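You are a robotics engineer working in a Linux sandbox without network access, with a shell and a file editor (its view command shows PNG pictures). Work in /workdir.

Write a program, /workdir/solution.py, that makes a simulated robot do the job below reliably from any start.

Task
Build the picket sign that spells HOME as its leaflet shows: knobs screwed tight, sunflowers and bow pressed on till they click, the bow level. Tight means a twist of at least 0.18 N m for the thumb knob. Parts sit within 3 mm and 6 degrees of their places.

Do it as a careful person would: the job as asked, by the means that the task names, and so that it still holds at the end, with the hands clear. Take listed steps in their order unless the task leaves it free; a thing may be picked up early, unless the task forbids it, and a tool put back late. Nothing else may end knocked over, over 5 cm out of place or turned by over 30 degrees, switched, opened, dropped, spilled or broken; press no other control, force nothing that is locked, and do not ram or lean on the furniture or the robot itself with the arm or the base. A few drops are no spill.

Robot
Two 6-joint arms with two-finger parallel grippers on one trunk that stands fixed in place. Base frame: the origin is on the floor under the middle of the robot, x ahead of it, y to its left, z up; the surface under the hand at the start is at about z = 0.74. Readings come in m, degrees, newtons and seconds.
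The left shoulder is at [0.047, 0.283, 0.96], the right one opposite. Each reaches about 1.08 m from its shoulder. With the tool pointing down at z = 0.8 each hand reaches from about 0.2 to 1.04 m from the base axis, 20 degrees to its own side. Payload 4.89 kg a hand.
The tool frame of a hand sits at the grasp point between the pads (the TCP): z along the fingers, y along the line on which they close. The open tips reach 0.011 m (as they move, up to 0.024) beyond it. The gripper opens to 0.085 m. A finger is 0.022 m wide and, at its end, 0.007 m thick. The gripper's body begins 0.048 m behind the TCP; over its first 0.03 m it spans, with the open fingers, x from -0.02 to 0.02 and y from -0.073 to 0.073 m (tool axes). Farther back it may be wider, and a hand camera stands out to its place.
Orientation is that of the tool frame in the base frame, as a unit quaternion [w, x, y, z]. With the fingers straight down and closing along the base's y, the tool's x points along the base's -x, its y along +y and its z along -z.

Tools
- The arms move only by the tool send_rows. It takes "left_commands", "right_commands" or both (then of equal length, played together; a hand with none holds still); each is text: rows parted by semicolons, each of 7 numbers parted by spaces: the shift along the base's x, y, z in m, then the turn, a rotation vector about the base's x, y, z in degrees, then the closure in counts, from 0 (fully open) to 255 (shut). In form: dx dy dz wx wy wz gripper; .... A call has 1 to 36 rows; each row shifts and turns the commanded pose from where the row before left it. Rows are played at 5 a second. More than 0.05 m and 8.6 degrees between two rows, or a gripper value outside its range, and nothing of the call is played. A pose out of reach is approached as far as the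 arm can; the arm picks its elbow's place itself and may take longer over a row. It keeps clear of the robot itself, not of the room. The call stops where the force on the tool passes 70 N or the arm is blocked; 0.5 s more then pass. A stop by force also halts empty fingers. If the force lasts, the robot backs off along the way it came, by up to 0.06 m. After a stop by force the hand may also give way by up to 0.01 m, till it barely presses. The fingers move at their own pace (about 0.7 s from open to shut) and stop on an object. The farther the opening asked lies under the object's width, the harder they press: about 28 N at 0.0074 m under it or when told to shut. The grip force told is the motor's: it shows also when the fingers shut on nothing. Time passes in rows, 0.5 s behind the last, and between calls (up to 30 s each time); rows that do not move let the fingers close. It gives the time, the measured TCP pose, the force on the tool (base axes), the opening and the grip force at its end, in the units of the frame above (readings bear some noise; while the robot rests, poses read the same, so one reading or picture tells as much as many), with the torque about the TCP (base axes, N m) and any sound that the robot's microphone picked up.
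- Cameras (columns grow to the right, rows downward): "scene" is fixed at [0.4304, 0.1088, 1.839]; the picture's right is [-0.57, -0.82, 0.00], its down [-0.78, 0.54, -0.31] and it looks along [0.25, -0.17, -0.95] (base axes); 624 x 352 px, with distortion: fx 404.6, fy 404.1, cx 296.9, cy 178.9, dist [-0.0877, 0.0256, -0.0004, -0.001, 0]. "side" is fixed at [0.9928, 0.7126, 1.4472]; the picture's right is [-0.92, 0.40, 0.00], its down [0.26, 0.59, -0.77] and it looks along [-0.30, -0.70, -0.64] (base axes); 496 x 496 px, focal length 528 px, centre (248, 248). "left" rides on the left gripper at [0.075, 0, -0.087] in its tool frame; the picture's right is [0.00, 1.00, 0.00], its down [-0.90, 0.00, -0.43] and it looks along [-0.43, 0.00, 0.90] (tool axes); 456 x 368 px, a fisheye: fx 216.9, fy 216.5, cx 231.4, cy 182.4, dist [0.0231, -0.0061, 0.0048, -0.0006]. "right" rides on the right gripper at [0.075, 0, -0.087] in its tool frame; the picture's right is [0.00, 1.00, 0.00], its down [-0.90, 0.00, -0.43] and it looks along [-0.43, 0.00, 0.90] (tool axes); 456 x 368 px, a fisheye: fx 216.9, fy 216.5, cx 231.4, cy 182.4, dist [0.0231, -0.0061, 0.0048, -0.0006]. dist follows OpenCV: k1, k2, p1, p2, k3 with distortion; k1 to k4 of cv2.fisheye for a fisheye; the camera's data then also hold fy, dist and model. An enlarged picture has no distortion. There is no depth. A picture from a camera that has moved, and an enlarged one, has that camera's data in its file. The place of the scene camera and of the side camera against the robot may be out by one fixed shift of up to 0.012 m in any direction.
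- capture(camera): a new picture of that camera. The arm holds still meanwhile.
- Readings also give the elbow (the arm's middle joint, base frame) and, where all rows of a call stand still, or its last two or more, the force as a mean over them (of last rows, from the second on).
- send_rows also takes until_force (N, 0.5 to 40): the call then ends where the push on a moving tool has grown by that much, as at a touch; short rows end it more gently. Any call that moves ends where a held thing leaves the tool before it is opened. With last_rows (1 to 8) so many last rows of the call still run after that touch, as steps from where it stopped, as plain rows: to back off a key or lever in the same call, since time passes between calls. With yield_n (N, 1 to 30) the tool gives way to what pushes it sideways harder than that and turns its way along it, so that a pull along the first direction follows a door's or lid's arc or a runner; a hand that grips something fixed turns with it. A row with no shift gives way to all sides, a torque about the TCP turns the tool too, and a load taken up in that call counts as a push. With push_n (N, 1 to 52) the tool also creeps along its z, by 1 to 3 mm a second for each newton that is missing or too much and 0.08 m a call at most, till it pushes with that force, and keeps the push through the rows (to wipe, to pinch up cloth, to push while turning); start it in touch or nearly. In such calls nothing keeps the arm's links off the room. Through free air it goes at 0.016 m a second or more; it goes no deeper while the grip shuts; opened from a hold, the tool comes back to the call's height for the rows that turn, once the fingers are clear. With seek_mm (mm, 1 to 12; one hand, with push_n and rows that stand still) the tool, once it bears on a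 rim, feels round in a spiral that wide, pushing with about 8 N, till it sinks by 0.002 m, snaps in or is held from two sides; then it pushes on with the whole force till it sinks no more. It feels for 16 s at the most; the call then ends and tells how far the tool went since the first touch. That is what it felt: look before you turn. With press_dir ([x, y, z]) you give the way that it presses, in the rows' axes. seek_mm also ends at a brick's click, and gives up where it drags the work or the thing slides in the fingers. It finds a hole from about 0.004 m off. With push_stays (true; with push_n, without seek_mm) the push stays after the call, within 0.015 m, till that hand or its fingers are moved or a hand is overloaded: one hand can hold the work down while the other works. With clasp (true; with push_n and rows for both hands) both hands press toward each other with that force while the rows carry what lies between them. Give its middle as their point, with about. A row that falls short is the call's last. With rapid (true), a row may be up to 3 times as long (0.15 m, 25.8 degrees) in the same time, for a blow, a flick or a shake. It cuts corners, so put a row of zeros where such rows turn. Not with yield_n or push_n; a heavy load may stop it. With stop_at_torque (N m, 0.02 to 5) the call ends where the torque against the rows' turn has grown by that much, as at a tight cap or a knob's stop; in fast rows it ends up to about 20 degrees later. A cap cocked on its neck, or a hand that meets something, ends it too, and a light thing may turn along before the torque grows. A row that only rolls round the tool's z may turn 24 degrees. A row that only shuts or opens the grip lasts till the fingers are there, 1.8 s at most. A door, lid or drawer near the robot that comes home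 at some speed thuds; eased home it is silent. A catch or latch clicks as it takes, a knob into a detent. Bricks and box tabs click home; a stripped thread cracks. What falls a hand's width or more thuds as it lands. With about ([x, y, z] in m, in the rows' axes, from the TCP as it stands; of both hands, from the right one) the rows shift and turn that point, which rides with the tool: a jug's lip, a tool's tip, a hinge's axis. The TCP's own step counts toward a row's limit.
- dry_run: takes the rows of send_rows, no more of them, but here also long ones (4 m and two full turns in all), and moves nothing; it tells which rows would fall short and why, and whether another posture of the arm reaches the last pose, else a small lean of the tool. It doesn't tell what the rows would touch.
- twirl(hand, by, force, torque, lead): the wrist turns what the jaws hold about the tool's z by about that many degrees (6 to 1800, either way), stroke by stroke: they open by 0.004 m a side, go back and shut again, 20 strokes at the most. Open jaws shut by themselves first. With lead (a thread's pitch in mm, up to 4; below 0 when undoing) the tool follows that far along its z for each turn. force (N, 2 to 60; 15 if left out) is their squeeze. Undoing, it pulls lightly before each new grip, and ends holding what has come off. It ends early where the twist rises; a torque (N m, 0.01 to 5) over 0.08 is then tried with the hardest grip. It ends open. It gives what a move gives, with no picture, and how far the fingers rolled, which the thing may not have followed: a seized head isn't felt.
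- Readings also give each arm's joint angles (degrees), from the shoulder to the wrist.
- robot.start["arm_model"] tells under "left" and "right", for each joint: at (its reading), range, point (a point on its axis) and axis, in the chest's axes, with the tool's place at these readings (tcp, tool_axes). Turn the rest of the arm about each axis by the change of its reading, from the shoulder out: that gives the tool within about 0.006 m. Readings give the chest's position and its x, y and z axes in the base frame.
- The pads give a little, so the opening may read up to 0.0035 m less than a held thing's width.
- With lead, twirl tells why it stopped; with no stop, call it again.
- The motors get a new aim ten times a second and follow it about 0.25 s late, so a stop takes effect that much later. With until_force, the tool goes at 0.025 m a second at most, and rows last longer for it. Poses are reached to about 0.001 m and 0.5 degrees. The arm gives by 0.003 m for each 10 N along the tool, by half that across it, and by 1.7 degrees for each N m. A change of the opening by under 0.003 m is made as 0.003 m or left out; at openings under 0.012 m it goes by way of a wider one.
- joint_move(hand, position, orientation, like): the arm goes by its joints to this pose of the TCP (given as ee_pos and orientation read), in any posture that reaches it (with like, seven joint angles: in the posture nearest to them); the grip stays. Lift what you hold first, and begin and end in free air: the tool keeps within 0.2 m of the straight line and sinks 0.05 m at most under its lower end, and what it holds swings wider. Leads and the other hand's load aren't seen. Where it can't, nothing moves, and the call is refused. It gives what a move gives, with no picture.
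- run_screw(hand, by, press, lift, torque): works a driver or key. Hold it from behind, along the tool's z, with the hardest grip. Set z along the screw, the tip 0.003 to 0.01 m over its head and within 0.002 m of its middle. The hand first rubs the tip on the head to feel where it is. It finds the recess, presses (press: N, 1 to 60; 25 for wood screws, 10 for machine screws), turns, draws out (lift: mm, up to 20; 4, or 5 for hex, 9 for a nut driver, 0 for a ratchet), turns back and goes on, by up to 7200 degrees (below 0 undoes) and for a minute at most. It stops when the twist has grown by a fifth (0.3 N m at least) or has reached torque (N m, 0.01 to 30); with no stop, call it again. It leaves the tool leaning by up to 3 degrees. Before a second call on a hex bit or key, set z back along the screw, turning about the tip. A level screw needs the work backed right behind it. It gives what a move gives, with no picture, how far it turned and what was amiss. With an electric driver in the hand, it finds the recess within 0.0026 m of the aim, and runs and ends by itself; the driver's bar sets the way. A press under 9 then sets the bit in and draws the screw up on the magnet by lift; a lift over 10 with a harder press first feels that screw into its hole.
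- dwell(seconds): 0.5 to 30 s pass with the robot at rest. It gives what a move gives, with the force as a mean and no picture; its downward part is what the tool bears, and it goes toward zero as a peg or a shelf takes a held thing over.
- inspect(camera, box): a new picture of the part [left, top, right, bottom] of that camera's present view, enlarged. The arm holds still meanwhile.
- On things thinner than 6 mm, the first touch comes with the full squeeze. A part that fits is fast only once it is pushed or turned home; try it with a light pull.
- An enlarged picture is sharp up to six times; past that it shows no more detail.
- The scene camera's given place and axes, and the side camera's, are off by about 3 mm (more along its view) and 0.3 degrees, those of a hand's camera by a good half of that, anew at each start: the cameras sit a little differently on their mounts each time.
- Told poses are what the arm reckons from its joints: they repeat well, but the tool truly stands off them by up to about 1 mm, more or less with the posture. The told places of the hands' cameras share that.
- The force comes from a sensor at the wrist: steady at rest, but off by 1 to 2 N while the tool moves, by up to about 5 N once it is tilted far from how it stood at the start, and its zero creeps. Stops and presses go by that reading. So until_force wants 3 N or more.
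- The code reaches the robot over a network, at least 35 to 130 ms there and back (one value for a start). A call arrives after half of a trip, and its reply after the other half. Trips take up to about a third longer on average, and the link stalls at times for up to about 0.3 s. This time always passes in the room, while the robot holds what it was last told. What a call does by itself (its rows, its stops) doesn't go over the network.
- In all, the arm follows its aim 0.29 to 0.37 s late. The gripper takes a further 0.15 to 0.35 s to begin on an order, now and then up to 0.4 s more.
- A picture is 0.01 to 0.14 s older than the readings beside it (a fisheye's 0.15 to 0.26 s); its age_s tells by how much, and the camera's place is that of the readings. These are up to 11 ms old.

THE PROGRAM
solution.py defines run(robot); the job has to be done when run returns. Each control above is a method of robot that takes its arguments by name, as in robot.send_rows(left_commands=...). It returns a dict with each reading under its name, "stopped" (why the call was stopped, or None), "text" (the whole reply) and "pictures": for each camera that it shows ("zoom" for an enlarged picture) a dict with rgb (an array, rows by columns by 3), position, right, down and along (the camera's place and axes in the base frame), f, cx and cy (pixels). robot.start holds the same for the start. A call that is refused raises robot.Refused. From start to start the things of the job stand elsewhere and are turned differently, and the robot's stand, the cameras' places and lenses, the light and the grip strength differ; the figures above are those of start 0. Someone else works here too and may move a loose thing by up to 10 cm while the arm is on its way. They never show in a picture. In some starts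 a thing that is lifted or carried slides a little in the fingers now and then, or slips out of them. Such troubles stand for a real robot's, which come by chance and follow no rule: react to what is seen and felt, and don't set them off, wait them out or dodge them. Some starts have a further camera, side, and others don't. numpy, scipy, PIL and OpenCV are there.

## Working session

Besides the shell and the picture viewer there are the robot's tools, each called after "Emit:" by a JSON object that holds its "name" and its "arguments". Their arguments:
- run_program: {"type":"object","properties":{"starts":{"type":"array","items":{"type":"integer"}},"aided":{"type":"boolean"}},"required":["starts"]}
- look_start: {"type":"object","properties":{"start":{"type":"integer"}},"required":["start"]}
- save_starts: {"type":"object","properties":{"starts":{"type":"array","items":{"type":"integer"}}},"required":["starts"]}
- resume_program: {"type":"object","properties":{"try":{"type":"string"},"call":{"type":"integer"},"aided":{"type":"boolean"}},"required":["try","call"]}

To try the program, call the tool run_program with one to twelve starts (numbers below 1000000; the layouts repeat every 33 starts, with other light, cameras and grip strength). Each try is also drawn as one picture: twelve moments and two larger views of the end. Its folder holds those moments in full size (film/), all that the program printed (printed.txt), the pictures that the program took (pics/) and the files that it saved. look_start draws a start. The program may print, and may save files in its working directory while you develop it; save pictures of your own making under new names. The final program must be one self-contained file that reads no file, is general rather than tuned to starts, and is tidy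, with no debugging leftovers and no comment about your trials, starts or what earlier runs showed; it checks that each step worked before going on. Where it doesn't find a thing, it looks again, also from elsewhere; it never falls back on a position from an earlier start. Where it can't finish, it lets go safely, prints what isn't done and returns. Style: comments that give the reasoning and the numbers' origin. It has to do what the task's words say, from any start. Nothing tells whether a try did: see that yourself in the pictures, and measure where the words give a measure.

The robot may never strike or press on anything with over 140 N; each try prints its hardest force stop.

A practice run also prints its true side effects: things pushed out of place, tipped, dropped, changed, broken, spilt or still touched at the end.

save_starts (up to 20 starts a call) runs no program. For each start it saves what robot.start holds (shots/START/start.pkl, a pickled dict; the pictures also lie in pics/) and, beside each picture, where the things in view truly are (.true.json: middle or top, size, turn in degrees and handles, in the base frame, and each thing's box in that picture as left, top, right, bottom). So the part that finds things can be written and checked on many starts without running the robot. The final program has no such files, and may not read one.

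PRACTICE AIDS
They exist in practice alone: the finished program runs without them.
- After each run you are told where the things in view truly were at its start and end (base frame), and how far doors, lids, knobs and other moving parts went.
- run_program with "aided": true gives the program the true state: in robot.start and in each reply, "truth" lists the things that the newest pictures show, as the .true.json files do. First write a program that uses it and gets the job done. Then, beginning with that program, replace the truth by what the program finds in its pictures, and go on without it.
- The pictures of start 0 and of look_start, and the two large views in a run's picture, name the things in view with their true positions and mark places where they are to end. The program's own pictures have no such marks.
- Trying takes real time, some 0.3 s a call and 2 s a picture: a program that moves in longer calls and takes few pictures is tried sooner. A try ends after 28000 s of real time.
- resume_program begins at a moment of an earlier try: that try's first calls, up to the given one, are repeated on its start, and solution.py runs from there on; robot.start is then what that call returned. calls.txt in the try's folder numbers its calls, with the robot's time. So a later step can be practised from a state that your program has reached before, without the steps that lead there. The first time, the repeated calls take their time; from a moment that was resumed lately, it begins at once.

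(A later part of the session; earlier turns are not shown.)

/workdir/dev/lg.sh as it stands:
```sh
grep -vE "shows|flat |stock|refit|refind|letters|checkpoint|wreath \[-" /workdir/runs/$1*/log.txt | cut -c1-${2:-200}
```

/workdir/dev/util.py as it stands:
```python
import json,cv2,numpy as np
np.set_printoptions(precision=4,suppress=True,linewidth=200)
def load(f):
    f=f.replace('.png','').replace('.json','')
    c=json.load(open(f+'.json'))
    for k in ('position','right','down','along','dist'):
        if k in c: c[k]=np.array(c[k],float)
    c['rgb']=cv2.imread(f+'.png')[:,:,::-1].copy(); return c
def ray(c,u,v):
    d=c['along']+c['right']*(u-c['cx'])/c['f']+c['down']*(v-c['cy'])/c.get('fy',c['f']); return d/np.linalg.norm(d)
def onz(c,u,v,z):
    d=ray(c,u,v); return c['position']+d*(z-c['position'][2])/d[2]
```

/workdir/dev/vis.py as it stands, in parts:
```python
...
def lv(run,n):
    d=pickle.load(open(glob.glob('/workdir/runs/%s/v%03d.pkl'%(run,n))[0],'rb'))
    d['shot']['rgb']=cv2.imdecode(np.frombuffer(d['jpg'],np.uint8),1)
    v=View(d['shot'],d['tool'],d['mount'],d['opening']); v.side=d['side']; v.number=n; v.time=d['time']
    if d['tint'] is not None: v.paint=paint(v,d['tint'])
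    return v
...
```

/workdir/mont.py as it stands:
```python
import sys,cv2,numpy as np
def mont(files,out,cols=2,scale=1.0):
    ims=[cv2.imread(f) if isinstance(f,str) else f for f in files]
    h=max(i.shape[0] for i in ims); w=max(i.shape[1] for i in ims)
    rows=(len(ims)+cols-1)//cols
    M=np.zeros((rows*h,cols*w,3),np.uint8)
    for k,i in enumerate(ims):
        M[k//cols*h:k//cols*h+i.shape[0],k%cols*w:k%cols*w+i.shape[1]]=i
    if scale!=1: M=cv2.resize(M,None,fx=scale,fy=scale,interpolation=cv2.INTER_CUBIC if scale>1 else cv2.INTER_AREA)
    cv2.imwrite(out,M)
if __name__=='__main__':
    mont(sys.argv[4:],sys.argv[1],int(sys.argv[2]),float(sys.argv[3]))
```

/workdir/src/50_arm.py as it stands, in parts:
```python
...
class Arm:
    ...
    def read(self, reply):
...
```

Emit:
{"name": "run_program", "arguments": {"starts": [1,4,6,8,10,13,15,18]}}

```text
start 1: the program ran to its end; ended at 553 s after 239 calls; force stops 0; side effects: none; picture: runs/015_start1/film.png
truly, at the start (base frame, m): sign back middle [0.647, 0.021, 0.769], turned -90.0 degrees; white picket middle [0.598, 0.424, 0.765], turned 82.0 degrees; green picket middle [0.607, 0.324, 0.765], turned -98.0 degrees; white picket middle [0.593, -0.279, 0.765], turned -90.0 degrees; green picket middle [0.692, -0.398, 0.761], turned -86.0 degrees; cross rail middle [0.493, 0.021, 0.761], turned -90.0 degrees; cross rail middle [0.796, 0.021, 0.761], turned -90.0 degrees; letter h plaque middle [0.766, 0.321, 0.757], turned -90.0 degrees; wreath plaque middle [0.766, 0.406, 0.765], turned -90.0 degrees; letter m plaque middle [0.869, -0.224, 0.748], turned -88.0 degrees; letter e plaque middle [0.894, -0.36, 0.748], turned 109.0 degrees; thumb knob middle [0.487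, 0.191, 0.758], turned -173.0 degrees; sunflower button middle [0.62, 0.203, 0.759], turned 75.0 degrees; thumb knob middle [0.571, 0.231, 0.758], turned -90.0 degrees; sunflower button middle [0.691, 0.247, 0.759], turned -12.0 degrees; thumb knob middle [0.606, -0.174, 0.758], turned 158.0 degrees
truly, at the end (base frame, m): sign back middle [0.647, 0.021, 0.769], turned -90.0 degrees; white picket middle [0.645, 0.12, 0.771], turned -90.0 degrees; green picket middle [0.644, 0.054, 0.771], turned -90.0 degrees; white picket middle [0.645, -0.013, 0.771], turned -90.0 degrees; green picket middle [0.692, -0.398, 0.761], turned -86.0 degrees; cross rail middle [0.493, 0.021, 0.761], turned -90.0 degrees; cross rail middle [0.796, 0.021, 0.761], turned -90.0 degrees; letter h plaque middle [0.766, 0.321, 0.757], turned -90.0 degrees; wreath plaque middle [0.766, 0.406, 0.765], turned -90.0 degrees; letter m plaque middle [0.869, -0.224, 0.748], turned -88.0 degrees; letter e plaque middle [0.894, -0.36, 0.748], turned 109.0 degrees; thumb knob middle [0.487, 0.191, 0.758], turned -173.0 degrees; sunflower button middle [0.62, 0.203, 0.759], turned 75.0 degrees; thumb knob middle [0.571, 0.231, 0.758], turned -90.0 degrees; sunflower button middle [0.691, 0.247, 0.759], turned -12.0 degrees; thumb knob middle [0.606, -0.174, 0.758], turned 158.0 degrees
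Stopped: the green picket didn't go on
Not mounted: green picket, rail, rail, knob, knob, knob, knob, sunflower, sunflower, sunflower, sunflower, H, wreath, M, E, bow

start 4: the program ran to its end; ended at 2411 s after 1147 calls; force stops 0; side effects: none; picture: runs/015_start4/film.png
truly, at the start (base frame, m): sign back middle [0.7, 0.035, 0.769], turned -90.0 degrees; white picket middle [0.609, 0.431, 0.765], turned 80.0 degrees; green picket middle [0.646, 0.335, 0.765], turned -90.0 degrees; white picket middle [0.703, -0.26, 0.765], turned -103.0 degrees; green picket middle [0.719, -0.37, 0.765], turned -84.0 degrees; cross rail middle [0.547, 0.035, 0.761], turned -90.0 degrees; cross rail middle [0.85, 0.035, 0.761], turned -90.0 degrees; letter h plaque middle [0.82, 0.335, 0.757], turned -90.0 degrees; wreath plaque middle [0.855, 0.42, 0.765], turned -63.0 degrees; letter m plaque middle [0.886, -0.367, 0.755], turned -81.0 degrees; letter e plaque middle [1.026, -0.208, 0.748], turned -26.0 degrees; thumb knob middle [0.557, 0.256, 0.758], turned -2.0 degrees; sunflower button middle [0.696, 0.253, 0.759], turned -4.0 degrees; thumb knob middle [0.55, 0.212, 0.758], turned -26.0 degrees; sunflower button middle [0.755, 0.245, 0.759], turned -90.0 degrees; thumb knob middle [0.523, -0.15, 0.758], turned 71.0 degrees
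truly, at the end (base frame, m): sign back middle [0.699, 0.037, 0.769], turned -91.0 degrees; white picket middle [0.698, 0.137, 0.771], turned -90.0 degrees; green picket middle [0.698, 0.07, 0.771], turned -91.0 degrees; white picket middle [0.697, 0.004, 0.771], turned -91.0 degrees; green picket middle [0.696, -0.062, 0.771], turned -91.0 degrees; cross rail middle [0.624, 0.038, 0.776], turned -90.0 degrees; cross rail middle [0.748, 0.037, 0.776], turned -90.0 degrees; letter h plaque middle [0.686, 0.136, 0.78], turned -90.0 degrees; wreath plaque middle [0.686, 0.07, 0.788], turned -93.0 degrees; letter m plaque middle [0.685, 0.004, 0.78], turned -91.0 degrees; letter e plaque middle [0.685, -0.062, 0.78], turned -90.0 degrees; thumb knob middle [0.625, 0.137, 0.79], turned -15.0 degrees; sunflower button middle [0.624, 0.071, 0.792], turned -5.0 degrees; thumb knob middle [0.749, 0.136, 0.79], turned -52.0 degrees; sunflower button middle [0.748, 0.07, 0.792], turned -91.0 degrees; thumb knob middle [0.623, -0.061, 0.79], turned 43.0 degrees
The sign is finished.

start 6: the program ran to its end; ended at 1759 s after 820 calls; force stops 0; side effects: none; picture: runs/015_start6/film.png
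truly, at the start (base frame, m): sign back middle [0.7, -0.015, 0.769], turned -90.0 degrees; white picket middle [0.663, 0.373, 0.765], turned 90.0 degrees; green picket middle [0.647, 0.285, 0.765], turned -90.0 degrees; white picket middle [0.646, -0.315, 0.765], turned -90.0 degrees; green picket middle [0.646, -0.4, 0.765], turned -90.0 degrees; cross rail middle [0.547, -0.015, 0.761], turned -90.0 degrees; cross rail middle [0.85, -0.015, 0.761], turned -90.0 degrees; letter h plaque middle [0.82, 0.285, 0.757], turned -90.0 degrees; wreath plaque middle [0.88, 0.38, 0.764], turned 142.0 degrees; letter m plaque middle [0.823, -0.224, 0.757], turned 152.0 degrees; letter e plaque middle [0.888, -0.424, 0.755], turned 44.0 degrees; thumb knob middle [0.507, 0.278, 0.753], turned 176.0 degrees; sunflower button middle [0.628, 0.171, 0.759], turned 5.0 degrees; thumb knob middle [0.55, 0.228, 0.758], turned 100.0 degrees; sunflower button middle [0.755, 0.195, 0.759], turned -90.0 degrees; thumb knob middle [0.537, -0.206, 0.758], turned 85.0 degrees
truly, at the end (base frame, m): sign back middle [0.7, -0.013, 0.769], turned -90.0 degrees; white picket middle [0.699, 0.085, 0.771], turned -91.0 degrees; green picket middle [0.698, 0.019, 0.771], turned -90.0 degrees; white picket middle [0.697, -0.046, 0.771], turned -90.0 degrees; green picket middle [0.698, -0.113, 0.771], turned -91.0 degrees; cross rail middle [0.624, -0.013, 0.776], turned -90.0 degrees; cross rail middle [0.749, -0.013, 0.776], turned -91.0 degrees; letter h plaque middle [0.687, 0.086, 0.78], turned -90.0 degrees; wreath plaque middle [0.687, 0.019, 0.788], turned -91.0 degrees; letter m plaque middle [0.686, -0.046, 0.78], turned -91.0 degrees; letter e plaque middle [0.686, -0.113,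 0.78], turned -91.0 degrees; thumb knob middle [0.625, 0.086, 0.79], turned 161.0 degrees; sunflower button middle [0.625, 0.02, 0.792], turned 7.0 degrees; thumb knob middle [0.749, 0.085, 0.79], turned 78.0 degrees; sunflower button middle [0.749, 0.019, 0.792], turned -90.0 degrees; thumb knob middle [0.624, -0.112, 0.79], turned 56.0 degrees
The sign is finished.

start 8: the program ran to its end; ended at 1978 s after 915 calls; force stops 0; side effects: none; picture: runs/015_start8/film.png
truly, at the start (base frame, m): sign back middle [0.8, -0.065, 0.769], turned -90.0 degrees; white picket middle [0.747, 0.32, 0.765], turned -90.0 degrees; green picket middle [0.747, 0.235, 0.765], turned -90.0 degrees; white picket middle [0.746, -0.365, 0.765], turned -90.0 degrees; green picket middle [0.776, -0.491, 0.761], turned -52.0 degrees; cross rail middle [0.647, -0.065, 0.761], turned -90.0 degrees; cross rail middle [0.95, -0.065, 0.761], turned -90.0 degrees; letter h plaque middle [0.921, 0.226, 0.757], turned 9.0 degrees; wreath plaque middle [0.942, 0.311, 0.765], turned 58.0 degrees; letter m plaque middle [0.996, -0.482, 0.754], turned -65.0 degrees; letter e plaque middle [0.958, -0.304, 0.757], turned 94.0 degrees; thumb knob middle [0.721, 0.157, 0.758], turned -65.0 degrees; sunflower button middle [0.79, 0.145, 0.759], turned -90.0 degrees; thumb knob middle [0.606, 0.178, 0.753], turned 134.0 degrees; sunflower button middle [0.855, 0.145, 0.759], turned -90.0 degrees; thumb knob middle [0.617, -0.309, 0.758], turned -116.0 degrees
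truly, at the end (base frame, m): sign back middle [0.793, -0.057, 0.769], turned -88.0 degrees; white picket middle [0.788, 0.041, 0.771], turned -88.0 degrees; green picket middle [0.79, -0.024, 0.771], turned -88.0 degrees; white picket middle [0.792, -0.09, 0.771], turned -88.0 degrees; green picket middle [0.795, -0.156, 0.771], turned -88.0 degrees; cross rail middle [0.718, -0.061, 0.776], turned -88.0 degrees; cross rail middle [0.841, -0.055, 0.776], turned -88.0 degrees; letter h plaque middle [0.777, 0.041, 0.78], turned 93.0 degrees; wreath plaque middle [0.779, -0.025, 0.788], turned -89.0 degrees; letter m plaque middle [0.781, -0.09, 0.78], turned -88.0 degrees; letter e plaque middle [0.783, -0.157, 0.78], turned -88.0 degrees; thumb knob middle [0.838, 0.044, 0.79], turned -79.0 degrees; sunflower button middle [0.716, -0.027, 0.792], turned -88.0 degrees; thumb knob middle [0.714, 0.039, 0.79], turned 88.0 degrees; sunflower button middle [0.84, -0.022, 0.792], turned -89.0 degrees; thumb knob middle [0.721, -0.159, 0.79], turned -132.0 degrees
The sign is finished.

start 10: the program ran to its end; ended at 1807 s after 799 calls; force stops 0; side effects: none; picture: runs/015_start10/film.png
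truly, at the start (base frame, m): sign back middle [0.7, -0.015, 0.769], turned -90.0 degrees; white picket middle [0.646, 0.37, 0.765], turned -90.0 degrees; green picket middle [0.646, 0.285, 0.765], turned -90.0 degrees; white picket middle [0.646, -0.315, 0.765], turned -90.0 degrees; green picket middle [0.672, -0.395, 0.763], turned 88.0 degrees; cross rail middle [0.547, -0.015, 0.761], turned -90.0 degrees; cross rail middle [0.85, -0.015, 0.761], turned -90.0 degrees; letter h plaque middle [0.82, 0.285, 0.757], turned -90.0 degrees; wreath plaque middle [0.802, 0.369, 0.765], turned 99.0 degrees; letter m plaque middle [0.951, -0.299, 0.748], turned -129.0 degrees; letter e plaque middle [0.849, -0.283, 0.757], turned 89.0 degrees; thumb knob middle [0.549, 0.154, 0.758], turned -103.0 degrees; sunflower button middle [0.69, 0.195, 0.759], turned -90.0 degrees; thumb knob middle [0.625, 0.195, 0.758], turned -90.0 degrees; sunflower button middle [0.755, 0.195, 0.759], turned -90.0 degrees; thumb knob middle [0.577, -0.255, 0.758], turned -17.0 degrees
truly, at the end (base frame, m): sign back middle [0.699, -0.011, 0.769], turned -91.0 degrees; white picket middle [0.698, 0.088, 0.771], turned -91.0 degrees; green picket middle [0.697, 0.022, 0.771], turned -91.0 degrees; white picket middle [0.697, -0.044, 0.771], turned -91.0 degrees; green picket middle [0.696, -0.11, 0.771], turned -91.0 degrees; cross rail middle [0.624, -0.01, 0.776], turned -91.0 degrees; cross rail middle [0.747, -0.011, 0.776], turned -91.0 degrees; letter h plaque middle [0.687, 0.088, 0.78], turned -91.0 degrees; wreath plaque middle [0.686, 0.023, 0.788], turned -90.0 degrees; letter m plaque middle [0.685, -0.043, 0.78], turned -91.0 degrees; letter e plaque middle [0.685, -0.111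, 0.78], turned -91.0 degrees; thumb knob middle [0.624, 0.089, 0.79], turned -127.0 degrees; sunflower button middle [0.624, 0.023, 0.792], turned -93.0 degrees; thumb knob middle [0.748, 0.088, 0.79], turned -107.0 degrees; sunflower button middle [0.748, 0.022, 0.792], turned -105.0 degrees; thumb knob middle [0.622, -0.109, 0.79], turned -44.0 degrees
The sign is finished.

start 13: the program ran to its end; ended at 551 s after 295 calls; force stops 0; side effects: none; picture: runs/015_start13/film.png
truly, at the start (base frame, m): sign back middle [0.65, -0.015, 0.769], turned -90.0 degrees; white picket middle [0.597, 0.37, 0.765], turned -90.0 degrees; green picket middle [0.597, 0.285, 0.765], turned -90.0 degrees; white picket middle [0.597, -0.315, 0.765], turned -90.0 degrees; green picket middle [0.612, -0.4, 0.765], turned -90.0 degrees; cross rail middle [0.497, -0.015, 0.761], turned -90.0 degrees; cross rail middle [0.8, -0.015, 0.761], turned -90.0 degrees; letter h plaque middle [0.78, 0.29, 0.757], turned 64.0 degrees; wreath plaque middle [0.83, 0.37, 0.764], turned -96.0 degrees; letter m plaque middle [0.8, -0.211, 0.757], turned -153.0 degrees; letter e plaque middle [0.82, -0.37, 0.757], turned -92.0 degrees; thumb knob middle [0.456, 0.328, 0.753], turned -96.0 degrees; sunflower button middle [0.631, 0.219, 0.759], turned -152.0 degrees; thumb knob middle [0.568, 0.158, 0.758], turned -100.0 degrees; sunflower button middle [0.705, 0.195, 0.759], turned -90.0 degrees; thumb knob middle [0.5, -0.197, 0.758], turned -167.0 degrees
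truly, at the end (base frame, m): sign back middle [0.65, -0.015, 0.769], turned -90.0 degrees; white picket middle [0.649, 0.084, 0.771], turned -90.0 degrees; green picket middle [0.62, 0.163, 0.77], turned -106.0 degrees; white picket middle [0.649, -0.048, 0.771], turned -90.0 degrees; green picket middle [0.649, 0.018, 0.771], turned -90.0 degrees; cross rail middle [0.497, -0.015, 0.761], turned -90.0 degrees; cross rail middle [0.8, -0.015, 0.761], turned -90.0 degrees; letter h plaque middle [0.78, 0.29, 0.757], turned 64.0 degrees; wreath plaque middle [0.83, 0.37, 0.764], turned -96.0 degrees; letter m plaque middle [0.8, -0.211, 0.757], turned -153.0 degrees; letter e plaque middle [0.82, -0.37, 0.757], turned -92.0 degrees; thumb knob middle [0.456, 0.328, 0.753], turned -96.0 degrees; sunflower button middle [0.631, 0.219, 0.759], turned -152.0 degrees; thumb knob middle [0.57, 0.155, 0.758], turned -105.0 degrees; sunflower button middle [0.705, 0.18, 0.762], turned -87.0 degrees; thumb knob middle [0.5, -0.197, 0.758], turned -167.0 degrees
Stopped: the green picket didn't go on
Not mounted: green picket, rail, rail, knob, knob, knob, knob, sunflower, sunflower, sunflower, sunflower, H, wreath, M, E, bow

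start 15: the program ran to its end; ended at 1955 s after 913 calls; force stops 0; side effects: none; picture: runs/015_start15/film.png
truly, at the start (base frame, m): sign back middle [0.75, -0.015, 0.769], turned -90.0 degrees; white picket middle [0.696, 0.37, 0.765], turned -90.0 degrees; green picket middle [0.696, 0.285, 0.765], turned -90.0 degrees; white picket middle [0.697, -0.315, 0.765], turned -90.0 degrees; green picket middle [0.697, -0.4, 0.765], turned -90.0 degrees; cross rail middle [0.597, -0.015, 0.761], turned -90.0 degrees; cross rail middle [0.9, -0.015, 0.761], turned -90.0 degrees; letter h plaque middle [0.87, 0.285, 0.757], turned -90.0 degrees; wreath plaque middle [0.908, 0.384, 0.765], turned -44.0 degrees; letter m plaque middle [1.031, -0.39, 0.748], turned -17.0 degrees; letter e plaque middle [0.911, -0.325, 0.757], turned -58.0 degrees; thumb knob middle [0.574, 0.184, 0.758], turned -172.0 degrees; sunflower button middle [0.738, 0.214, 0.759], turned 149.0 degrees; thumb knob middle [0.663, 0.219, 0.758], turned -119.0 degrees; sunflower button middle [0.805, 0.195, 0.759], turned -90.0 degrees; thumb knob middle [0.577, -0.204, 0.758], turned 152.0 degrees
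truly, at the end (base frame, m): sign back middle [0.75, -0.014, 0.769], turned -90.0 degrees; white picket middle [0.748, 0.085, 0.771], turned -90.0 degrees; green picket middle [0.748, 0.019, 0.771], turned -91.0 degrees; white picket middle [0.748, -0.047, 0.771], turned -90.0 degrees; green picket middle [0.747, -0.112, 0.771], turned -91.0 degrees; cross rail middle [0.674, -0.013, 0.776], turned -90.0 degrees; cross rail middle [0.798, -0.013, 0.776], turned -91.0 degrees; letter h plaque middle [0.737, 0.085, 0.78], turned -90.0 degrees; wreath plaque middle [0.736, 0.019, 0.788], turned -91.0 degrees; letter m plaque middle [0.736, -0.046, 0.78], turned -91.0 degrees; letter e plaque middle [0.736, -0.112, 0.78], turned -91.0 degrees; thumb knob middle [0.675, 0.086, 0.79], turned 162.0 degrees; sunflower button middle [0.674, 0.02, 0.792], turned 148.0 degrees; thumb knob middle [0.799, 0.085, 0.79], turned -135.0 degrees; sunflower button middle [0.798, 0.019, 0.792], turned -91.0 degrees; thumb knob middle [0.673, -0.112, 0.79], turned 125.0 degrees
The sign is finished.

start 18: the program ran to its end; ended at 1087 s after 387 calls; force stops 0; side effects: none; picture: runs/015_start18/film.png
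truly, at the start (base frame, m): sign back middle [0.75, -0.115, 0.769], turned -90.0 degrees; white picket middle [0.696, 0.27, 0.765], turned -90.0 degrees; green picket middle [0.696, 0.185, 0.765], turned -90.0 degrees; white picket middle [0.697, -0.415, 0.765], turned -90.0 degrees; green picket middle [0.697, -0.5, 0.765], turned -90.0 degrees; cross rail middle [0.597, -0.115, 0.761], turned -90.0 degrees; cross rail middle [0.9, -0.115, 0.761], turned -90.0 degrees; letter h plaque middle [0.927, 0.165, 0.757], turned -161.0 degrees; wreath plaque middle [0.911, 0.278, 0.765], turned -109.0 degrees; letter m plaque middle [0.897, -0.535, 0.757], turned 22.0 degrees; letter e plaque middle [1.032, -0.411, 0.748], turned -52.0 degrees; thumb knob middle [0.632, 0.077, 0.758], turned 18.0 degrees; sunflower button middle [0.74, 0.095, 0.759], turned -90.0 degrees; thumb knob middle [0.689, 0.123, 0.758], turned 148.0 degrees; sunflower button middle [0.805, 0.095, 0.759], turned -90.0 degrees; thumb knob middle [0.634, -0.351, 0.758], turned 70.0 degrees
truly, at the end (base frame, m): sign back middle [0.75, -0.114, 0.769], turned -90.0 degrees; white picket middle [0.748, -0.015, 0.771], turned -90.0 degrees; green picket middle [0.748, -0.081, 0.771], turned -90.0 degrees; white picket middle [0.748, -0.147, 0.771], turned -90.0 degrees; green picket middle [0.749, -0.212, 0.771], turned -90.0 degrees; cross rail middle [0.675, -0.114, 0.776], turned -90.0 degrees; cross rail middle [0.799, -0.114, 0.776], turned -90.0 degrees; letter h plaque middle [0.928, 0.165, 0.757], turned -162.0 degrees; wreath plaque middle [0.911, 0.278, 0.765], turned -109.0 degrees; letter m plaque middle [0.897, -0.535, 0.757], turned 22.0 degrees; letter e plaque middle [1.032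, -0.411, 0.748], turned -52.0 degrees; thumb knob middle [0.674, -0.015, 0.79], turned -5.0 degrees; sunflower button middle [0.74, 0.095, 0.759], turned -90.0 degrees; thumb knob middle [0.798, -0.015, 0.79], turned 126.0 degrees; sunflower button middle [0.805, 0.095, 0.759], turned -90.0 degrees; thumb knob middle [0.798, -0.213, 0.79], turned 47.0 degrees
Stopped: the right arm met something on its way
Not mounted: knob, sunflower, sunflower, sunflower, sunflower, H, wreath, M, E, bow
```

```bash
cd /workdir && cat > dev/ev.sh <<'EOF'
for d in /workdir/runs/$1*; do echo "== $(basename $d)"; awk '/^STEP/{s=$0; next} /[A-Z]{4,}/{if(s){print substr(s,1,40); s=""} print}' $d/log.txt | cut -c1-${2:-170} | uniq -c | sed 's/^ *1 //' | head -${3:-40}; done
EOF
chmod +x dev/ev.sh; dev/ev.sh 015 170 36
```

```text
== 015_start1
STEP 3 green picket (0, -99.0, 0) t 264.
     14   NO PLAN
== 015_start10
STEP 11 sunflower (-62.0, 33.0, 18.0) t 
    MOVED
STEP 15 wreath (0, 33.0, 9.0) t 1531.7
    SEEK: height -0.3 off [-0.78  2.16] force [0.09 0.25 7.4 ] False 
== 015_start13
STEP 1 green picket (0, 33.0, 0) t 203.8
    DROPPED at [618.3 146.8 842.4] tilt 0.2 head -0.57 230.6
      2   NO PLAN
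STEP 3 green picket (0, -99.0, 0) t 361.
     14   NO PLAN
== 015_start15
STEP 1 green picket (0, 33.0, 0) t 140.9
    DROPPED at [684.4 286.2 786.1] tilt 0.3 head 0.14 170.1
    DROPPED at [691.2 258.8 841.6] tilt 0.5 head 0.10 198.2
    DROPPED at [684.6 285.4 786.4] tilt 0.5 head -0.05 229.6
STEP 4 rail (62.0, 0, 9.0) t 391.3
    DROPPED at [900.2 -15.  787.3] tilt 0.3 head 0.12 427.1
STEP 5 rail (-62.0, 0, 9.0) t 481.4
    DROPPED at [597.4 -14.4 781. ] tilt 0.1 head -0.11 520.1
== 015_start18
== 015_start4
STEP 4 rail (62.0, 0, 9.0) t 296.4
    DROPPED at [850.7  35.  786.8] tilt 0.1 head 0.14 337.0
STEP 14 H (0, 99.0, 9.0) t 1531.7
    DROPPED at [783.8 260.9 838.1] tilt 0.3 head 0.27 1562.2
STEP 18 bow (18.0, 33.0, 34.7) t 1793.5
  plan RESTAGE left spin 180 pitch 15 offset 0 open 62 cost 3.3 goal [705.6 247.4 749. ] tilt 0.0 head 179.65
    SLID? 0.39 0.43
    SEEK: height 3.5 off [-3.99 -8.19] force [-1.19 -0.54  7.56] True 
    SEEK: height 2.9 off [ 0.23 -9.2 ] force [-1.77  1.18  7.85] False 
    PUSHED: height 3.9
    SEEK: height -2.8 off [-8.27 -9.35] force [-1.76  1.03  7.55] True 
    press: sunk 2.0 force [-5.68  1.06 33.1 ] NO CLICK
    NOT IN PLACE
  located bow [699.   64.7 779.4] tilt 10.1 head -1.15 share 0.70 views 274 NOT THERE
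  MISS 1
    SEEK: height 3.5 off [-2.27 -6.36] force [-1.43  1.18  7.91] False 
    SEEK: height -1.3 off [-7.89 -9.86] force [-1.6   1.83  7.48] True 
    press: sunk 3.1 force [-2.75 -0.04 21.35] NO CLICK
    NOT IN PLACE
    SEEK: height 2.9 off [-6.42  3.36] force [-1.84  2.55  7.59] False 
    PUSHED: height 0.2
    press: sunk 1.9 force [-7.56  6.04 31.34] NO CLICK
    NOT IN PLACE
  located bow [700.2  73.8 800.6] tilt 36.0 head 5.14 share 0.57 views 304 NOT THERE
  MISS 2
  plan RESTAGE left spin 0 pitch -20 offset 0 open 62 cost 5.0 goal [707.6 247.6 749. ] tilt 0.0 head -0.35
== 015_start6
STEP 7 knob (-62.0, 99.0, 18.0) t 614.9
  plan RESTAGE left spin 180 pitch 10 offset 0 open 43 cost 4.3 goal [557.1 166.4 749. ] tilt 0.0 head 179.90
== 015_start8
STEP 7 knob (-62.0, 99.0, 18.0) t 606.2
  plan RESTAGE left spin 180 pitch 10 offset 0 open 43 cost 4.3 goal [716.8 115.2 749. ] tilt 0.0 head 150.36
    SEEK: height 5.0 off [-10.47   2.19] force [1.3  0.27 7.73] False 
STEP 12 sunflower (62.0, -33.0, 18.0) t 
      2   NO PLAN
STEP 13 sunflower (-62.0, -33.0, 18.0) t
  NO PLAN
  located sunflower [ 792.3 -302.8  739.4] tilt 0.1 head -1.16 share 0.52 views 190 NOT THERE
  MISS 1
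    SEEK: height 0.9 off [-0.76  0.12] force [-2.75 -0.13  4.85] True snap
STEP 15 wreath (0, 33.0, 9.0) t 1664.1
    DROPPED at [912.8 264.5 838.8] tilt 0.5 head 127.87 1693.3
STEP 18 bow (18.0, 33.0, 34.7) t 1856.8
  plan RESTAGE left spin 180 pitch -20 offset 0 open 62 cost 3.7 goal [791.  152.7 749. ] tilt 0.0 head 152.35
```

```bash
cd /workdir && tail -22 runs/015_start18/full.txt | cut -c1-330; echo; dev/lg.sh 015_start10 180 | awk '/STEP 15/,/STEP 16/'; dev/lg.sh 015_start8 180 | awk '/STEP 7/,/STEP 8/'
```

```text
    view 123
    sign [123] [-0.17 -0.37  0.2 ] turn -0.04 share 0.69 868
    view 124
    r 1069.4 [ 819.7 -246.1  890. ] f [ 0.4 -0.9  0.6] tq [0.1  0.05 0.01] w 0.0847 
    view 125
    check 124 [ 0.06 -0.26] turn 1.13 shares [0.8  0.63 0.36]
checkpoint 09 call 379
STEP 9 knob (-62.0, -99.0, 18.0) t 1069.4
    r 1073.0 [ 696.8 -551.9  918.1] f [ 0.  -1.1  0.4] tq [0.07 0.01 0.  ] w 0.0847 
    view 126
    refind [(0.82, [-4.0, -6.0], 0.0)]
    r 1075.4 [ 652.2 -617.9  858.4] f [-0.  -1.   0.5] tq [ 0.14 -0.06  0.02] w 0.0847 
    view 127
    r 1077.9 [ 732.1 -497.2  857.6] f [ 0.1 -0.8  0.5] tq [ 0.13 -0.03  0.02] w 0.0847 
    view 128
      flat 0.54 [ 696.2 -558.1  741.7] tilt 0.1 head -4.92 free 0.73 [ 697.  -555.1  743.1] tilt 17.0 head 4.56
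      shows 127 covered 0.98 share 0.65
      shows 128 covered 0.99 share 0.93
  located knob [ 697.  -555.1  743.1] tilt 17.0 head 4.56 share 0.73 views 126 
  plan direct right spin 30 pitch 0 offset 0 open 43 cost 1.6 goal [ 674.2 -212.4  781. ] tilt 0.0 head -120.03
    r 1083.0 [ 695.2 -546.4  864.7] f [ 0.  -1.2  0.7] tq [ 0.15 -0.03  0.03] w 0.0437 {'stopped': 'stopped in row 14 (right hand): the arm was blocked (forearm on something outside); the commanded pose is now the measured one', 'the right forearm leant on something, up to 76 N': '', 'hardest press of base, trunk or arm so far':
    r 1086.8 [ 420.6 -519.8 1020.6] f [-0.3 -1.   0.2] tq [0.18 0.02 0.02] w 0.0437 {'hardest press of base, trunk or arm so far': '75 N', 'stops so far': 1}

STEP 15 wreath (0, 33.0, 9.0) t 1531.7
  located wreath [801.9 369.2 749.4] tilt 0.1 head -170.95 share 0.86 views 202 
  plan direct left spin 180 pitch 0 offset 0 open 66 cost 2.7 goal [686.9  20.8 772. ] tilt 0.0 head -0.92
    gripped 0.0499 hold [-0.6 -0.1 27.2] tilt 179.8 head -0.14
    in hand 207 shift [ 0.18 -0.06 -0.13] turn [-0.03 -0.05  0.07] share 0.88 w 0.0499
    sign [208] [-0.01  0.04  0.07] turn -0.07 share 0.66 520
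    in hand 209 shift [-0.37 -0.    4.73] turn [ 0.07 -0.71 -0.01] share 0.81 w 0.0499
    host 210 [-0.12 -0.07  0.  ] share 0.84 160 
    down: height 4.9 off [-0.08 -0.54] force [-0.1  0.2 -0.4] True 
    SEEK: height -0.3 off [-0.78  2.16] force [0.09 0.25 7.4 ] False 
    sign [211] [-0.84  1.77  0.11] turn 0.30 share 0.62 550
    check 212 [0.2  0.25] turn 0.05 shares [0.87]
STEP 16 M (0, -33.0, 9.0) t 1608.8
STEP 7 knob (-62.0, 99.0, 18.0) t 606.2
  located knob [612.4 177.5 747.4] tilt 49.1 head 10.01 share 0.78 views 102 
  plan RESTAGE left spin 180 pitch 10 offset 0 open 43 cost 4.3 goal [716.8 115.2 749. ] tilt 0.0 head 150.36
    gripped 0.0268 hold [-1.4 -0.3 28.5] tilt 169.9 head -1.10
    in hand 107 shift [ 0.13  0.05 -0.17] turn [ 0.   -0.01 -0.13] share 0.68 w 0.0268
    in hand 108 shift [ 0.2  -0.01 -0.31] turn [-0.   -0.41 -0.06] share 0.99 w 0.0268
  located knob [717.2 114.9 749.5] tilt 0.0 head 7.59 share 0.79 views 109 
  plan direct left spin 300 pitch 0 offset 0 open 43 cost 0.2 goal [725.3  34.3 781. ] tilt 0.0 head 0.36
    gripped 0.0268 hold [ 0.4 -0.6 28.1] tilt 179.8 head 119.55
    in hand 114 shift [-0.26  0.1  -0.08] turn [ 0.   -0.05  0.21] share 0.64 w 0.0268
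    sign [115] [-0.8   0.37  0.06] turn -0.35 share 0.48 266
    in hand 116 shift [ 0.29 -0.03 -0.44] turn [-0.03 -0.87  0.06] share 0.99 w 0.0268
    host 117 [0.03 0.23 0.  ] share 0.81 52 
    down: height 7.4 off [-0.57 -0.31] force [1.8 0.3 0.7] True 
    SEEK: height 5.0 off [-10.47   2.19] force [1.3  0.27 7.73] False 
    twirl: sunk 2.3 force [ 1.59  0.08 -0.42] {'fingers rolled': 1010.0, 'strokes': 7}
    twirl: sunk 3.7 force [1.72 0.13 0.63] {'fingers rolled': 900.0, 'strokes': 6}
    twirl: sunk 3.7 force [ 1.27 -0.19  0.38] {'stopped': 'the twist at the wrist rose to the torque asked for', 'fingers rolled': 256.0, 'strokes': 4}
    sign [118] [ 1.09  1.04 -0.01] turn -0.47 share 0.09 570
    sign search [-6.41  5.23  0.07] turn 2.40 share 0.67 628
    check 119 [-0.52  0.89] turn -2.09 shares [0.76 0.51 0.41]
STEP 8 knob (62.0, -99.0, 18.0) t 867.9
```

```bash
cd /workdir && cat dev/vis.py; awk '/STEP 18/,0' runs/015_start4/log.txt | grep -vE "shows|refind|refit|sign |stock" | cut -c1-170
```

```text
import glob,json,sys,time
exec(''.join(open(f).read() for f in sorted(glob.glob('/workdir/src/[1-4]*.py'))))
np.set_printoptions(precision=3,suppress=True,linewidth=200)
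sys.path.insert(0,'/workdir/dev'); sys.path.insert(0,'/workdir')
from util import load
from mont import mont
import pickle
def mount_of(start,side):
    c=start['pictures'][side]; m=start['arm_model'][side]
    T=frame(start[side+'_ee_pos'],Rotation.from_matrix(np.array(m['tool_axes']).T).as_matrix())
    A=Rotation.from_matrix(np.array([c['right'],c['down'],c['along']]).T).as_matrix()
    return inverse(T)@frame(c['position'],A)
def draw(view,model,pose,others=(),s=2,reach=1.0,grip=False):
    im=cv2.resize(view.rgb.astype(np.uint8)[:,:,::-1],None,fx=s,fy=s,interpolation=cv2.INTER_CUBIC).copy()
    for L in model.layers:
        p,n=contour(view,L,pose,others)
        if len(p)<4: continue
        o,w=find_edges(view,L,p,n,reach*MM)
        for u,oo,ww in zip(view.project(p),o,w):
            cv2.circle(im,tuple(np.round(((u+.5)*s-.5)*16).astype(int).tolist()),12,(0,255,0) if ww>.3 and abs(oo)<.4*MM*reach else (0,0,255),-1,cv2.LINE_AA,4)
    if grip:
        for so,T in view.gripper:
            w=carry(T,so.corners)
            if (view.local(w)[:,2]>0.005).all(): cv2.polylines(im,[cv2.convexHull(((view.project(w)+.5)*s).astype(np.int32))],True,(255,255,0),1)
    return im
def rect(view,pose,z,hx,hy,res=0.1,grid=5):
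    xs=np.arange(hx,-hx,-res); ys=np.arange(hy,-hy,-res)
    P=np.stack(np.broadcast_arrays(xs[:,None],ys[None,:],z),-1)*MM
    im=view.colours(view.project(carry(pose,P))).astype(np.uint8)[:,:,::-1].copy()
    if grid:
        for x in range(-200,201,grid):
            for y in range(-200,201,grid):
                cv2.circle(im,(int(round((hy-y)/res)),int(round((hx-x)/res))),2 if x==0 or y==0 else 1,(255,0,255),-1)
    return im
def show(T): return '%s tilt %.2f head %.2f'%((T[:3,3]*1000).round(2),tilt(T),heading(T))
def lv(run,n):
    d=pickle.load(open(glob.glob('/workdir/runs/%s/v%03d.pkl'%(run,n))[0],'rb'))
    d['shot']['rgb']=cv2.imdecode(np.frombuffer(d['jpg'],np.uint8),1)
    v=View(d['shot'],d['tool'],d['mount'],d['opening']); v.side=d['side']; v.number=n; v.time=d['time']
    if d['tint'] is not None: v.paint=paint(v,d['tint'])
    return v
def truth(start):
    for cam in ('scene','side'):
        f='/workdir/shots/%d/pics/000_%s.true.json'%(start%33,cam)
        try: yield from json.load(open(f))['things']; return
        except FileNotFoundError: pass
COL={'table':(200,130,60),'board':(110,170,210),'white':(255,255,255),'green':(120,220,120),'leaf':(0,120,0),'brown':(30,50,110),'black':(30,30,30),'yellow':(0,220,255),'red':(0,0,255)}
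def planpic(plan):
    im=np.full(plan.seen.shape+(3,),(128,0,128),np.uint8); im[plan.seen]=(128,128,128)
    for k,c in COL.items(): im[plan.masks[k]]=c
    return im
STEP 18 bow (18.0, 33.0, 34.7) t 1793.5
      flat 0.48 [890.3 265.5 741.4] tilt 0.1 head 169.36 free 0.51 [889.6 265.4 741.7] tilt 5.4 head 167.12
  located bow [890.3 265.5 741.4] tilt 0.1 head 169.36 share 0.48 views 249 
  plan RESTAGE left spin 180 pitch 15 offset 0 open 62 cost 3.3 goal [705.6 247.4 749. ] tilt 0.0 head 179.65
    gripped 0.046 hold [-1.6 -0.3 26.5] tilt 164.9 head -0.68
    in hand 254 shift [ 0.29 -0.06 -0.02] turn [ 0.02  0.04 -1.35] share 0.36 w 0.046
    SLID? 0.39 0.43
    in hand 255 shift [ 0.26 -0.1   0.63] turn [ 0.07  1.51 -0.79] share 0.39 w 0.046
      flat 0.47 [705.8 247.5 750.7] tilt 0.0 head 178.49 free 0.26 [698.3 248.5 743.9] tilt 44.3 head -174.51
  located bow [705.8 247.5 750.7] tilt 0.0 head 178.49 share 0.47 views 256 
  plan direct left spin 180 pitch 0 offset 0 open 62 cost 0.0 goal [702.5  70.4 797.7] tilt 0.0 head 179.65
    gripped 0.046 hold [ 0.2  0.  23.6] tilt 179.7 head 0.92
    in hand 261 shift [-0.31  0.06 -0.01] turn [ 0.    0.1  -0.47] share 0.60 w 0.046
    in hand 263 shift [-0.29 -0.    0.48] turn [ 0.02  2.15 -0.14] share 0.72 w 0.046
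    host 264 [ 0.08  0.05 -0.  ] share 0.77 152 
    down: height 5.7 off [ 0.31 -0.09] force [-0.1  1.6  0.5] True 
    SEEK: height 3.5 off [-3.99 -8.19] force [-1.19 -0.54  7.56] True 
    in hand 266 shift [-0.17  0.    0.58] turn [-0.    2.37  0.09] share 0.75 w 0.046
    host 267 [ 0.77  1.35 -0.  ] share 0.75 148 
    down: height 5.0 off [ 1.03 -0.6 ] force [0.  1.3 1.2] True 
    SEEK: height 2.9 off [ 0.23 -9.2 ] force [-1.77  1.18  7.85] False 
    PUSHED: height 3.9
    in hand 269 shift [-0.06 -0.01  0.32] turn [ 0.    2.16 -0.07] share 0.76 w 0.046
    host 270 [ 0.68 -0.07 -0.  ] share 0.69 146 
    down: height 4.7 off [ 1.03 -0.25] force [-0.3  1.2  1.5] True 
    SEEK: height -2.8 off [-8.27 -9.35] force [-1.76  1.03  7.55] True 
    press: sunk 2.0 force [-5.68  1.06 33.1 ] NO CLICK
    check 272 [ 0.81 -0.95] turn 6.71 shares [0.15]
    NOT IN PLACE
      flat 0.45 [695.1  59.  798.5] tilt 0.1 head -0.47 free 0.70 [699.   64.7 779.4] tilt 10.1 head -1.15
  located bow [699.   64.7 779.4] tilt 10.1 head -1.15 share 0.70 views 274 NOT THERE
  MISS 1
      flat 0.48 [695.   60.  794.3] tilt 0.0 head 0.75 free 0.59 [694.2  60.5 796.8] tilt 14.0 head 4.79
  located bow [694.2  60.5 796.8] tilt 14.0 head 4.79 share 0.59 views 277 
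  plan direct left spin 0 pitch 0 offset 0 open 62 cost 1.2 goal [703.7  70.7 797.7] tilt 0.0 head -0.34
    gripped 0.0465 hold [ 1.6 -0.  24. ] tilt 176.6 head -179.88
    in hand 282 shift [0.31 0.12 0.02] turn [0.   0.08 0.27] share 0.70 w 0.0465
    in hand 284 shift [-0.38 -0.03  0.96] turn [ 0.01  2.43 -0.02] share 0.71 w 0.0465
    host 285 [ 0.61  0.62 -0.  ] share 0.71 151 
    down: height 6.0 off [ 0.43 -0.06] force [-1.1  0.8  1.2] True 
    SEEK: height 3.5 off [-2.27 -6.36] force [-1.43  1.18  7.91] False 
    in hand 287 shift [-0.31 -0.06  0.67] turn [ 0.01  2.38 -0.14] share 0.73 w 0.0465
    host 288 [ 0.63  1.7  -0.  ] share 0.74 138 
    down: height 5.6 off [ 0.31 -0.86] force [-0.1  0.7  0.9] True 
    SEEK: height -1.3 off [-7.89 -9.86] force [-1.6   1.83  7.48] True 
    press: sunk 3.1 force [-2.75 -0.04 21.35] NO CLICK
    check 290 [-2.21  0.35] turn -2.04 shares [0.18]
    NOT IN PLACE
      flat 0.47 [696.7  60.8 794.4] tilt 0.0 head 0.54 free 0.57 [695.1  61.  796.9] tilt 13.1 head -0.88
  located bow [695.1  61.  796.9] tilt 13.1 head -0.88 share 0.57 views 292 
  plan direct left spin 0 pitch 0 offset 0 open 62 cost 1.1 goal [703.8  70.8 797.7] tilt 0.0 head -0.32
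    gripped 0.0467 hold [ 1.1  0.3 23.4] tilt 177.3 head -179.74
    in hand 297 shift [0.16 0.26 0.03] turn [0.04 0.05 0.26] share 0.64 w 0.0467
    in hand 299 shift [-0.23  0.03  0.79] turn [0.01 1.81 0.24] share 0.62 w 0.0467
    host 300 [ 0.76  1.19 -0.  ] share 0.79 150 
    down: height 6.4 off [-0.32  0.46] force [0.  1.2 1.4] True 
    SEEK: height 2.9 off [-6.42  3.36] force [-1.84  2.55  7.59] False 
    PUSHED: height 0.2
    press: sunk 1.9 force [-7.56  6.04 31.34] NO CLICK
    check 302 [1.23 0.37] turn -2.05 shares [0.08]
    NOT IN PLACE
      flat 0.37 [697.3  84.  780.9] tilt 0.0 head 20.06 free 0.57 [700.2  73.8 800.6] tilt 36.0 head 5.14
  located bow [700.2  73.8 800.6] tilt 36.0 head 5.14 share 0.57 views 304 NOT THERE
  MISS 2
      flat 0.47 [700.7  67.  784.1] tilt 0.0 head 4.22 free 0.80 [693.5  72.3 799.4] tilt 55.3 head 1.64
  located bow [693.5  72.3 799.4] tilt 55.3 head 1.64 share 0.80 views 326 
  plan RESTAGE left spin 0 pitch -20 offset 0 open 62 cost 5.0 goal [707.6 247.6 749. ] tilt 0.0 head -0.35
    gripped 0.046 hold [ 2.1  0.1 26.2] tilt 159.4 head 179.99
    in hand 331 shift [0.26 0.03 0.1 ] turn [ 0.02  0.11 -0.31] share 0.88 w 0.046
    in hand 332 shift [-0.45 -0.02  0.89] turn [0.04 2.4  0.03] share 0.96 w 0.046
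      flat 0.69 [706.7 247.5 749. ] tilt 0.1 head -0.86 free 0.71 [706.9 247.4 749. ] tilt 1.4 head -1.00
  located bow [706.7 247.5 749. ] tilt 0.1 head -0.86 share 0.69 views 333 
  plan direct left spin 0 pitch 0 offset 0 open 62 cost 0.0 goal [704.6  70.6 797.7] tilt 0.0 head -0.35
    gripped 0.046 hold [-0.4 -0.2 24.3] tilt 179.7 head 179.79
    in hand 338 shift [-0.45  0.12 -0.01] turn [-0.01 -0.01  0.46] share 0.73 w 0.046
    in hand 340 shift [-0.36  0.01  0.24] turn [-0.02 -1.02  0.04] share 0.93 w 0.046
    host 341 [ 0.45 -0.12 -0.  ] share 0.65 153 
    down: height 1.0 off [-0.14 -0.3 ] force [-0.2  1.4  0.8] True 
    press: sunk 1.5 force [-1.8   3.31 18.75] snap
    check 343 [-0.03 -0.21] turn 0.61 shares [0.73]
```

```bash
cd /workdir && cat mont.py; cat > /tmp/v.py <<'EOF'
exec(open('/workdir/dev/vis.py').read())
ims=[cv2.resize(lv('015_start4',n).rgb.astype(np.uint8)[:,:,::-1],(380,380)) for n in (250,251,257,258,263,327,334,335)]
cv2.imwrite('/workdir/m.png',np.vstack([np.hstack(ims[:4]),np.hstack(ims[4:])]))
EOF
python3 /tmp/v.py; grep "blocked" runs/015_start18/full.txt | cut -c1-900; sed -n '372,387p' runs/015_start18/calls.txt | cut -c1-300
```

```text
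import sys,cv2,numpy as np
def mont(files,out,cols=2,scale=1.0):
    ims=[cv2.imread(f) if isinstance(f,str) else f for f in files]
    h=max(i.shape[0] for i in ims); w=max(i.shape[1] for i in ims)
    rows=(len(ims)+cols-1)//cols
    M=np.zeros((rows*h,cols*w,3),np.uint8)
    for k,i in enumerate(ims):
        M[k//cols*h:k//cols*h+i.shape[0],k%cols*w:k%cols*w+i.shape[1]]=i
    if scale!=1: M=cv2.resize(M,None,fx=scale,fy=scale,interpolation=cv2.INTER_CUBIC if scale>1 else cv2.INTER_AREA)
    cv2.imwrite(out,M)
if __name__=='__main__':
    mont(sys.argv[4:],sys.argv[1],int(sys.argv[2]),float(sys.argv[3]))
    r 1083.0 [ 695.2 -546.4  864.7] f [ 0.  -1.2  0.7] tq [ 0.15 -0.03  0.03] w 0.0437 {'stopped': 'stopped in row 14 (right hand): the arm was blocked (forearm on something outside); the commanded pose is now the measured one', 'the right forearm leant on something, up to 76 N': '', 'hardest press of base, trunk or arm so far': '75 N', 'stops so far': 1, 'stopped in row 14 (right hand)': 'the arm was blocked (forearm on something outside); the commanded pose is now the measured one'}
372 1062.2 s twirl
373 1063.4 s send_rows
374 1064.8 s send_rows
375 1066.8 s send_rows
376 1067.0 s inspect
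377 1067.3 s inspect
378 1069.4 s send_rows
379 1069.6 s inspect
380 1073.0 s send_rows
381 1073.2 s capture
382 1075.4 s send_rows
383 1075.5 s inspect
384 1077.9 s send_rows
385 1078.1 s inspect
386 1083.0 s send_rows
387 1086.8 s send_rows
```

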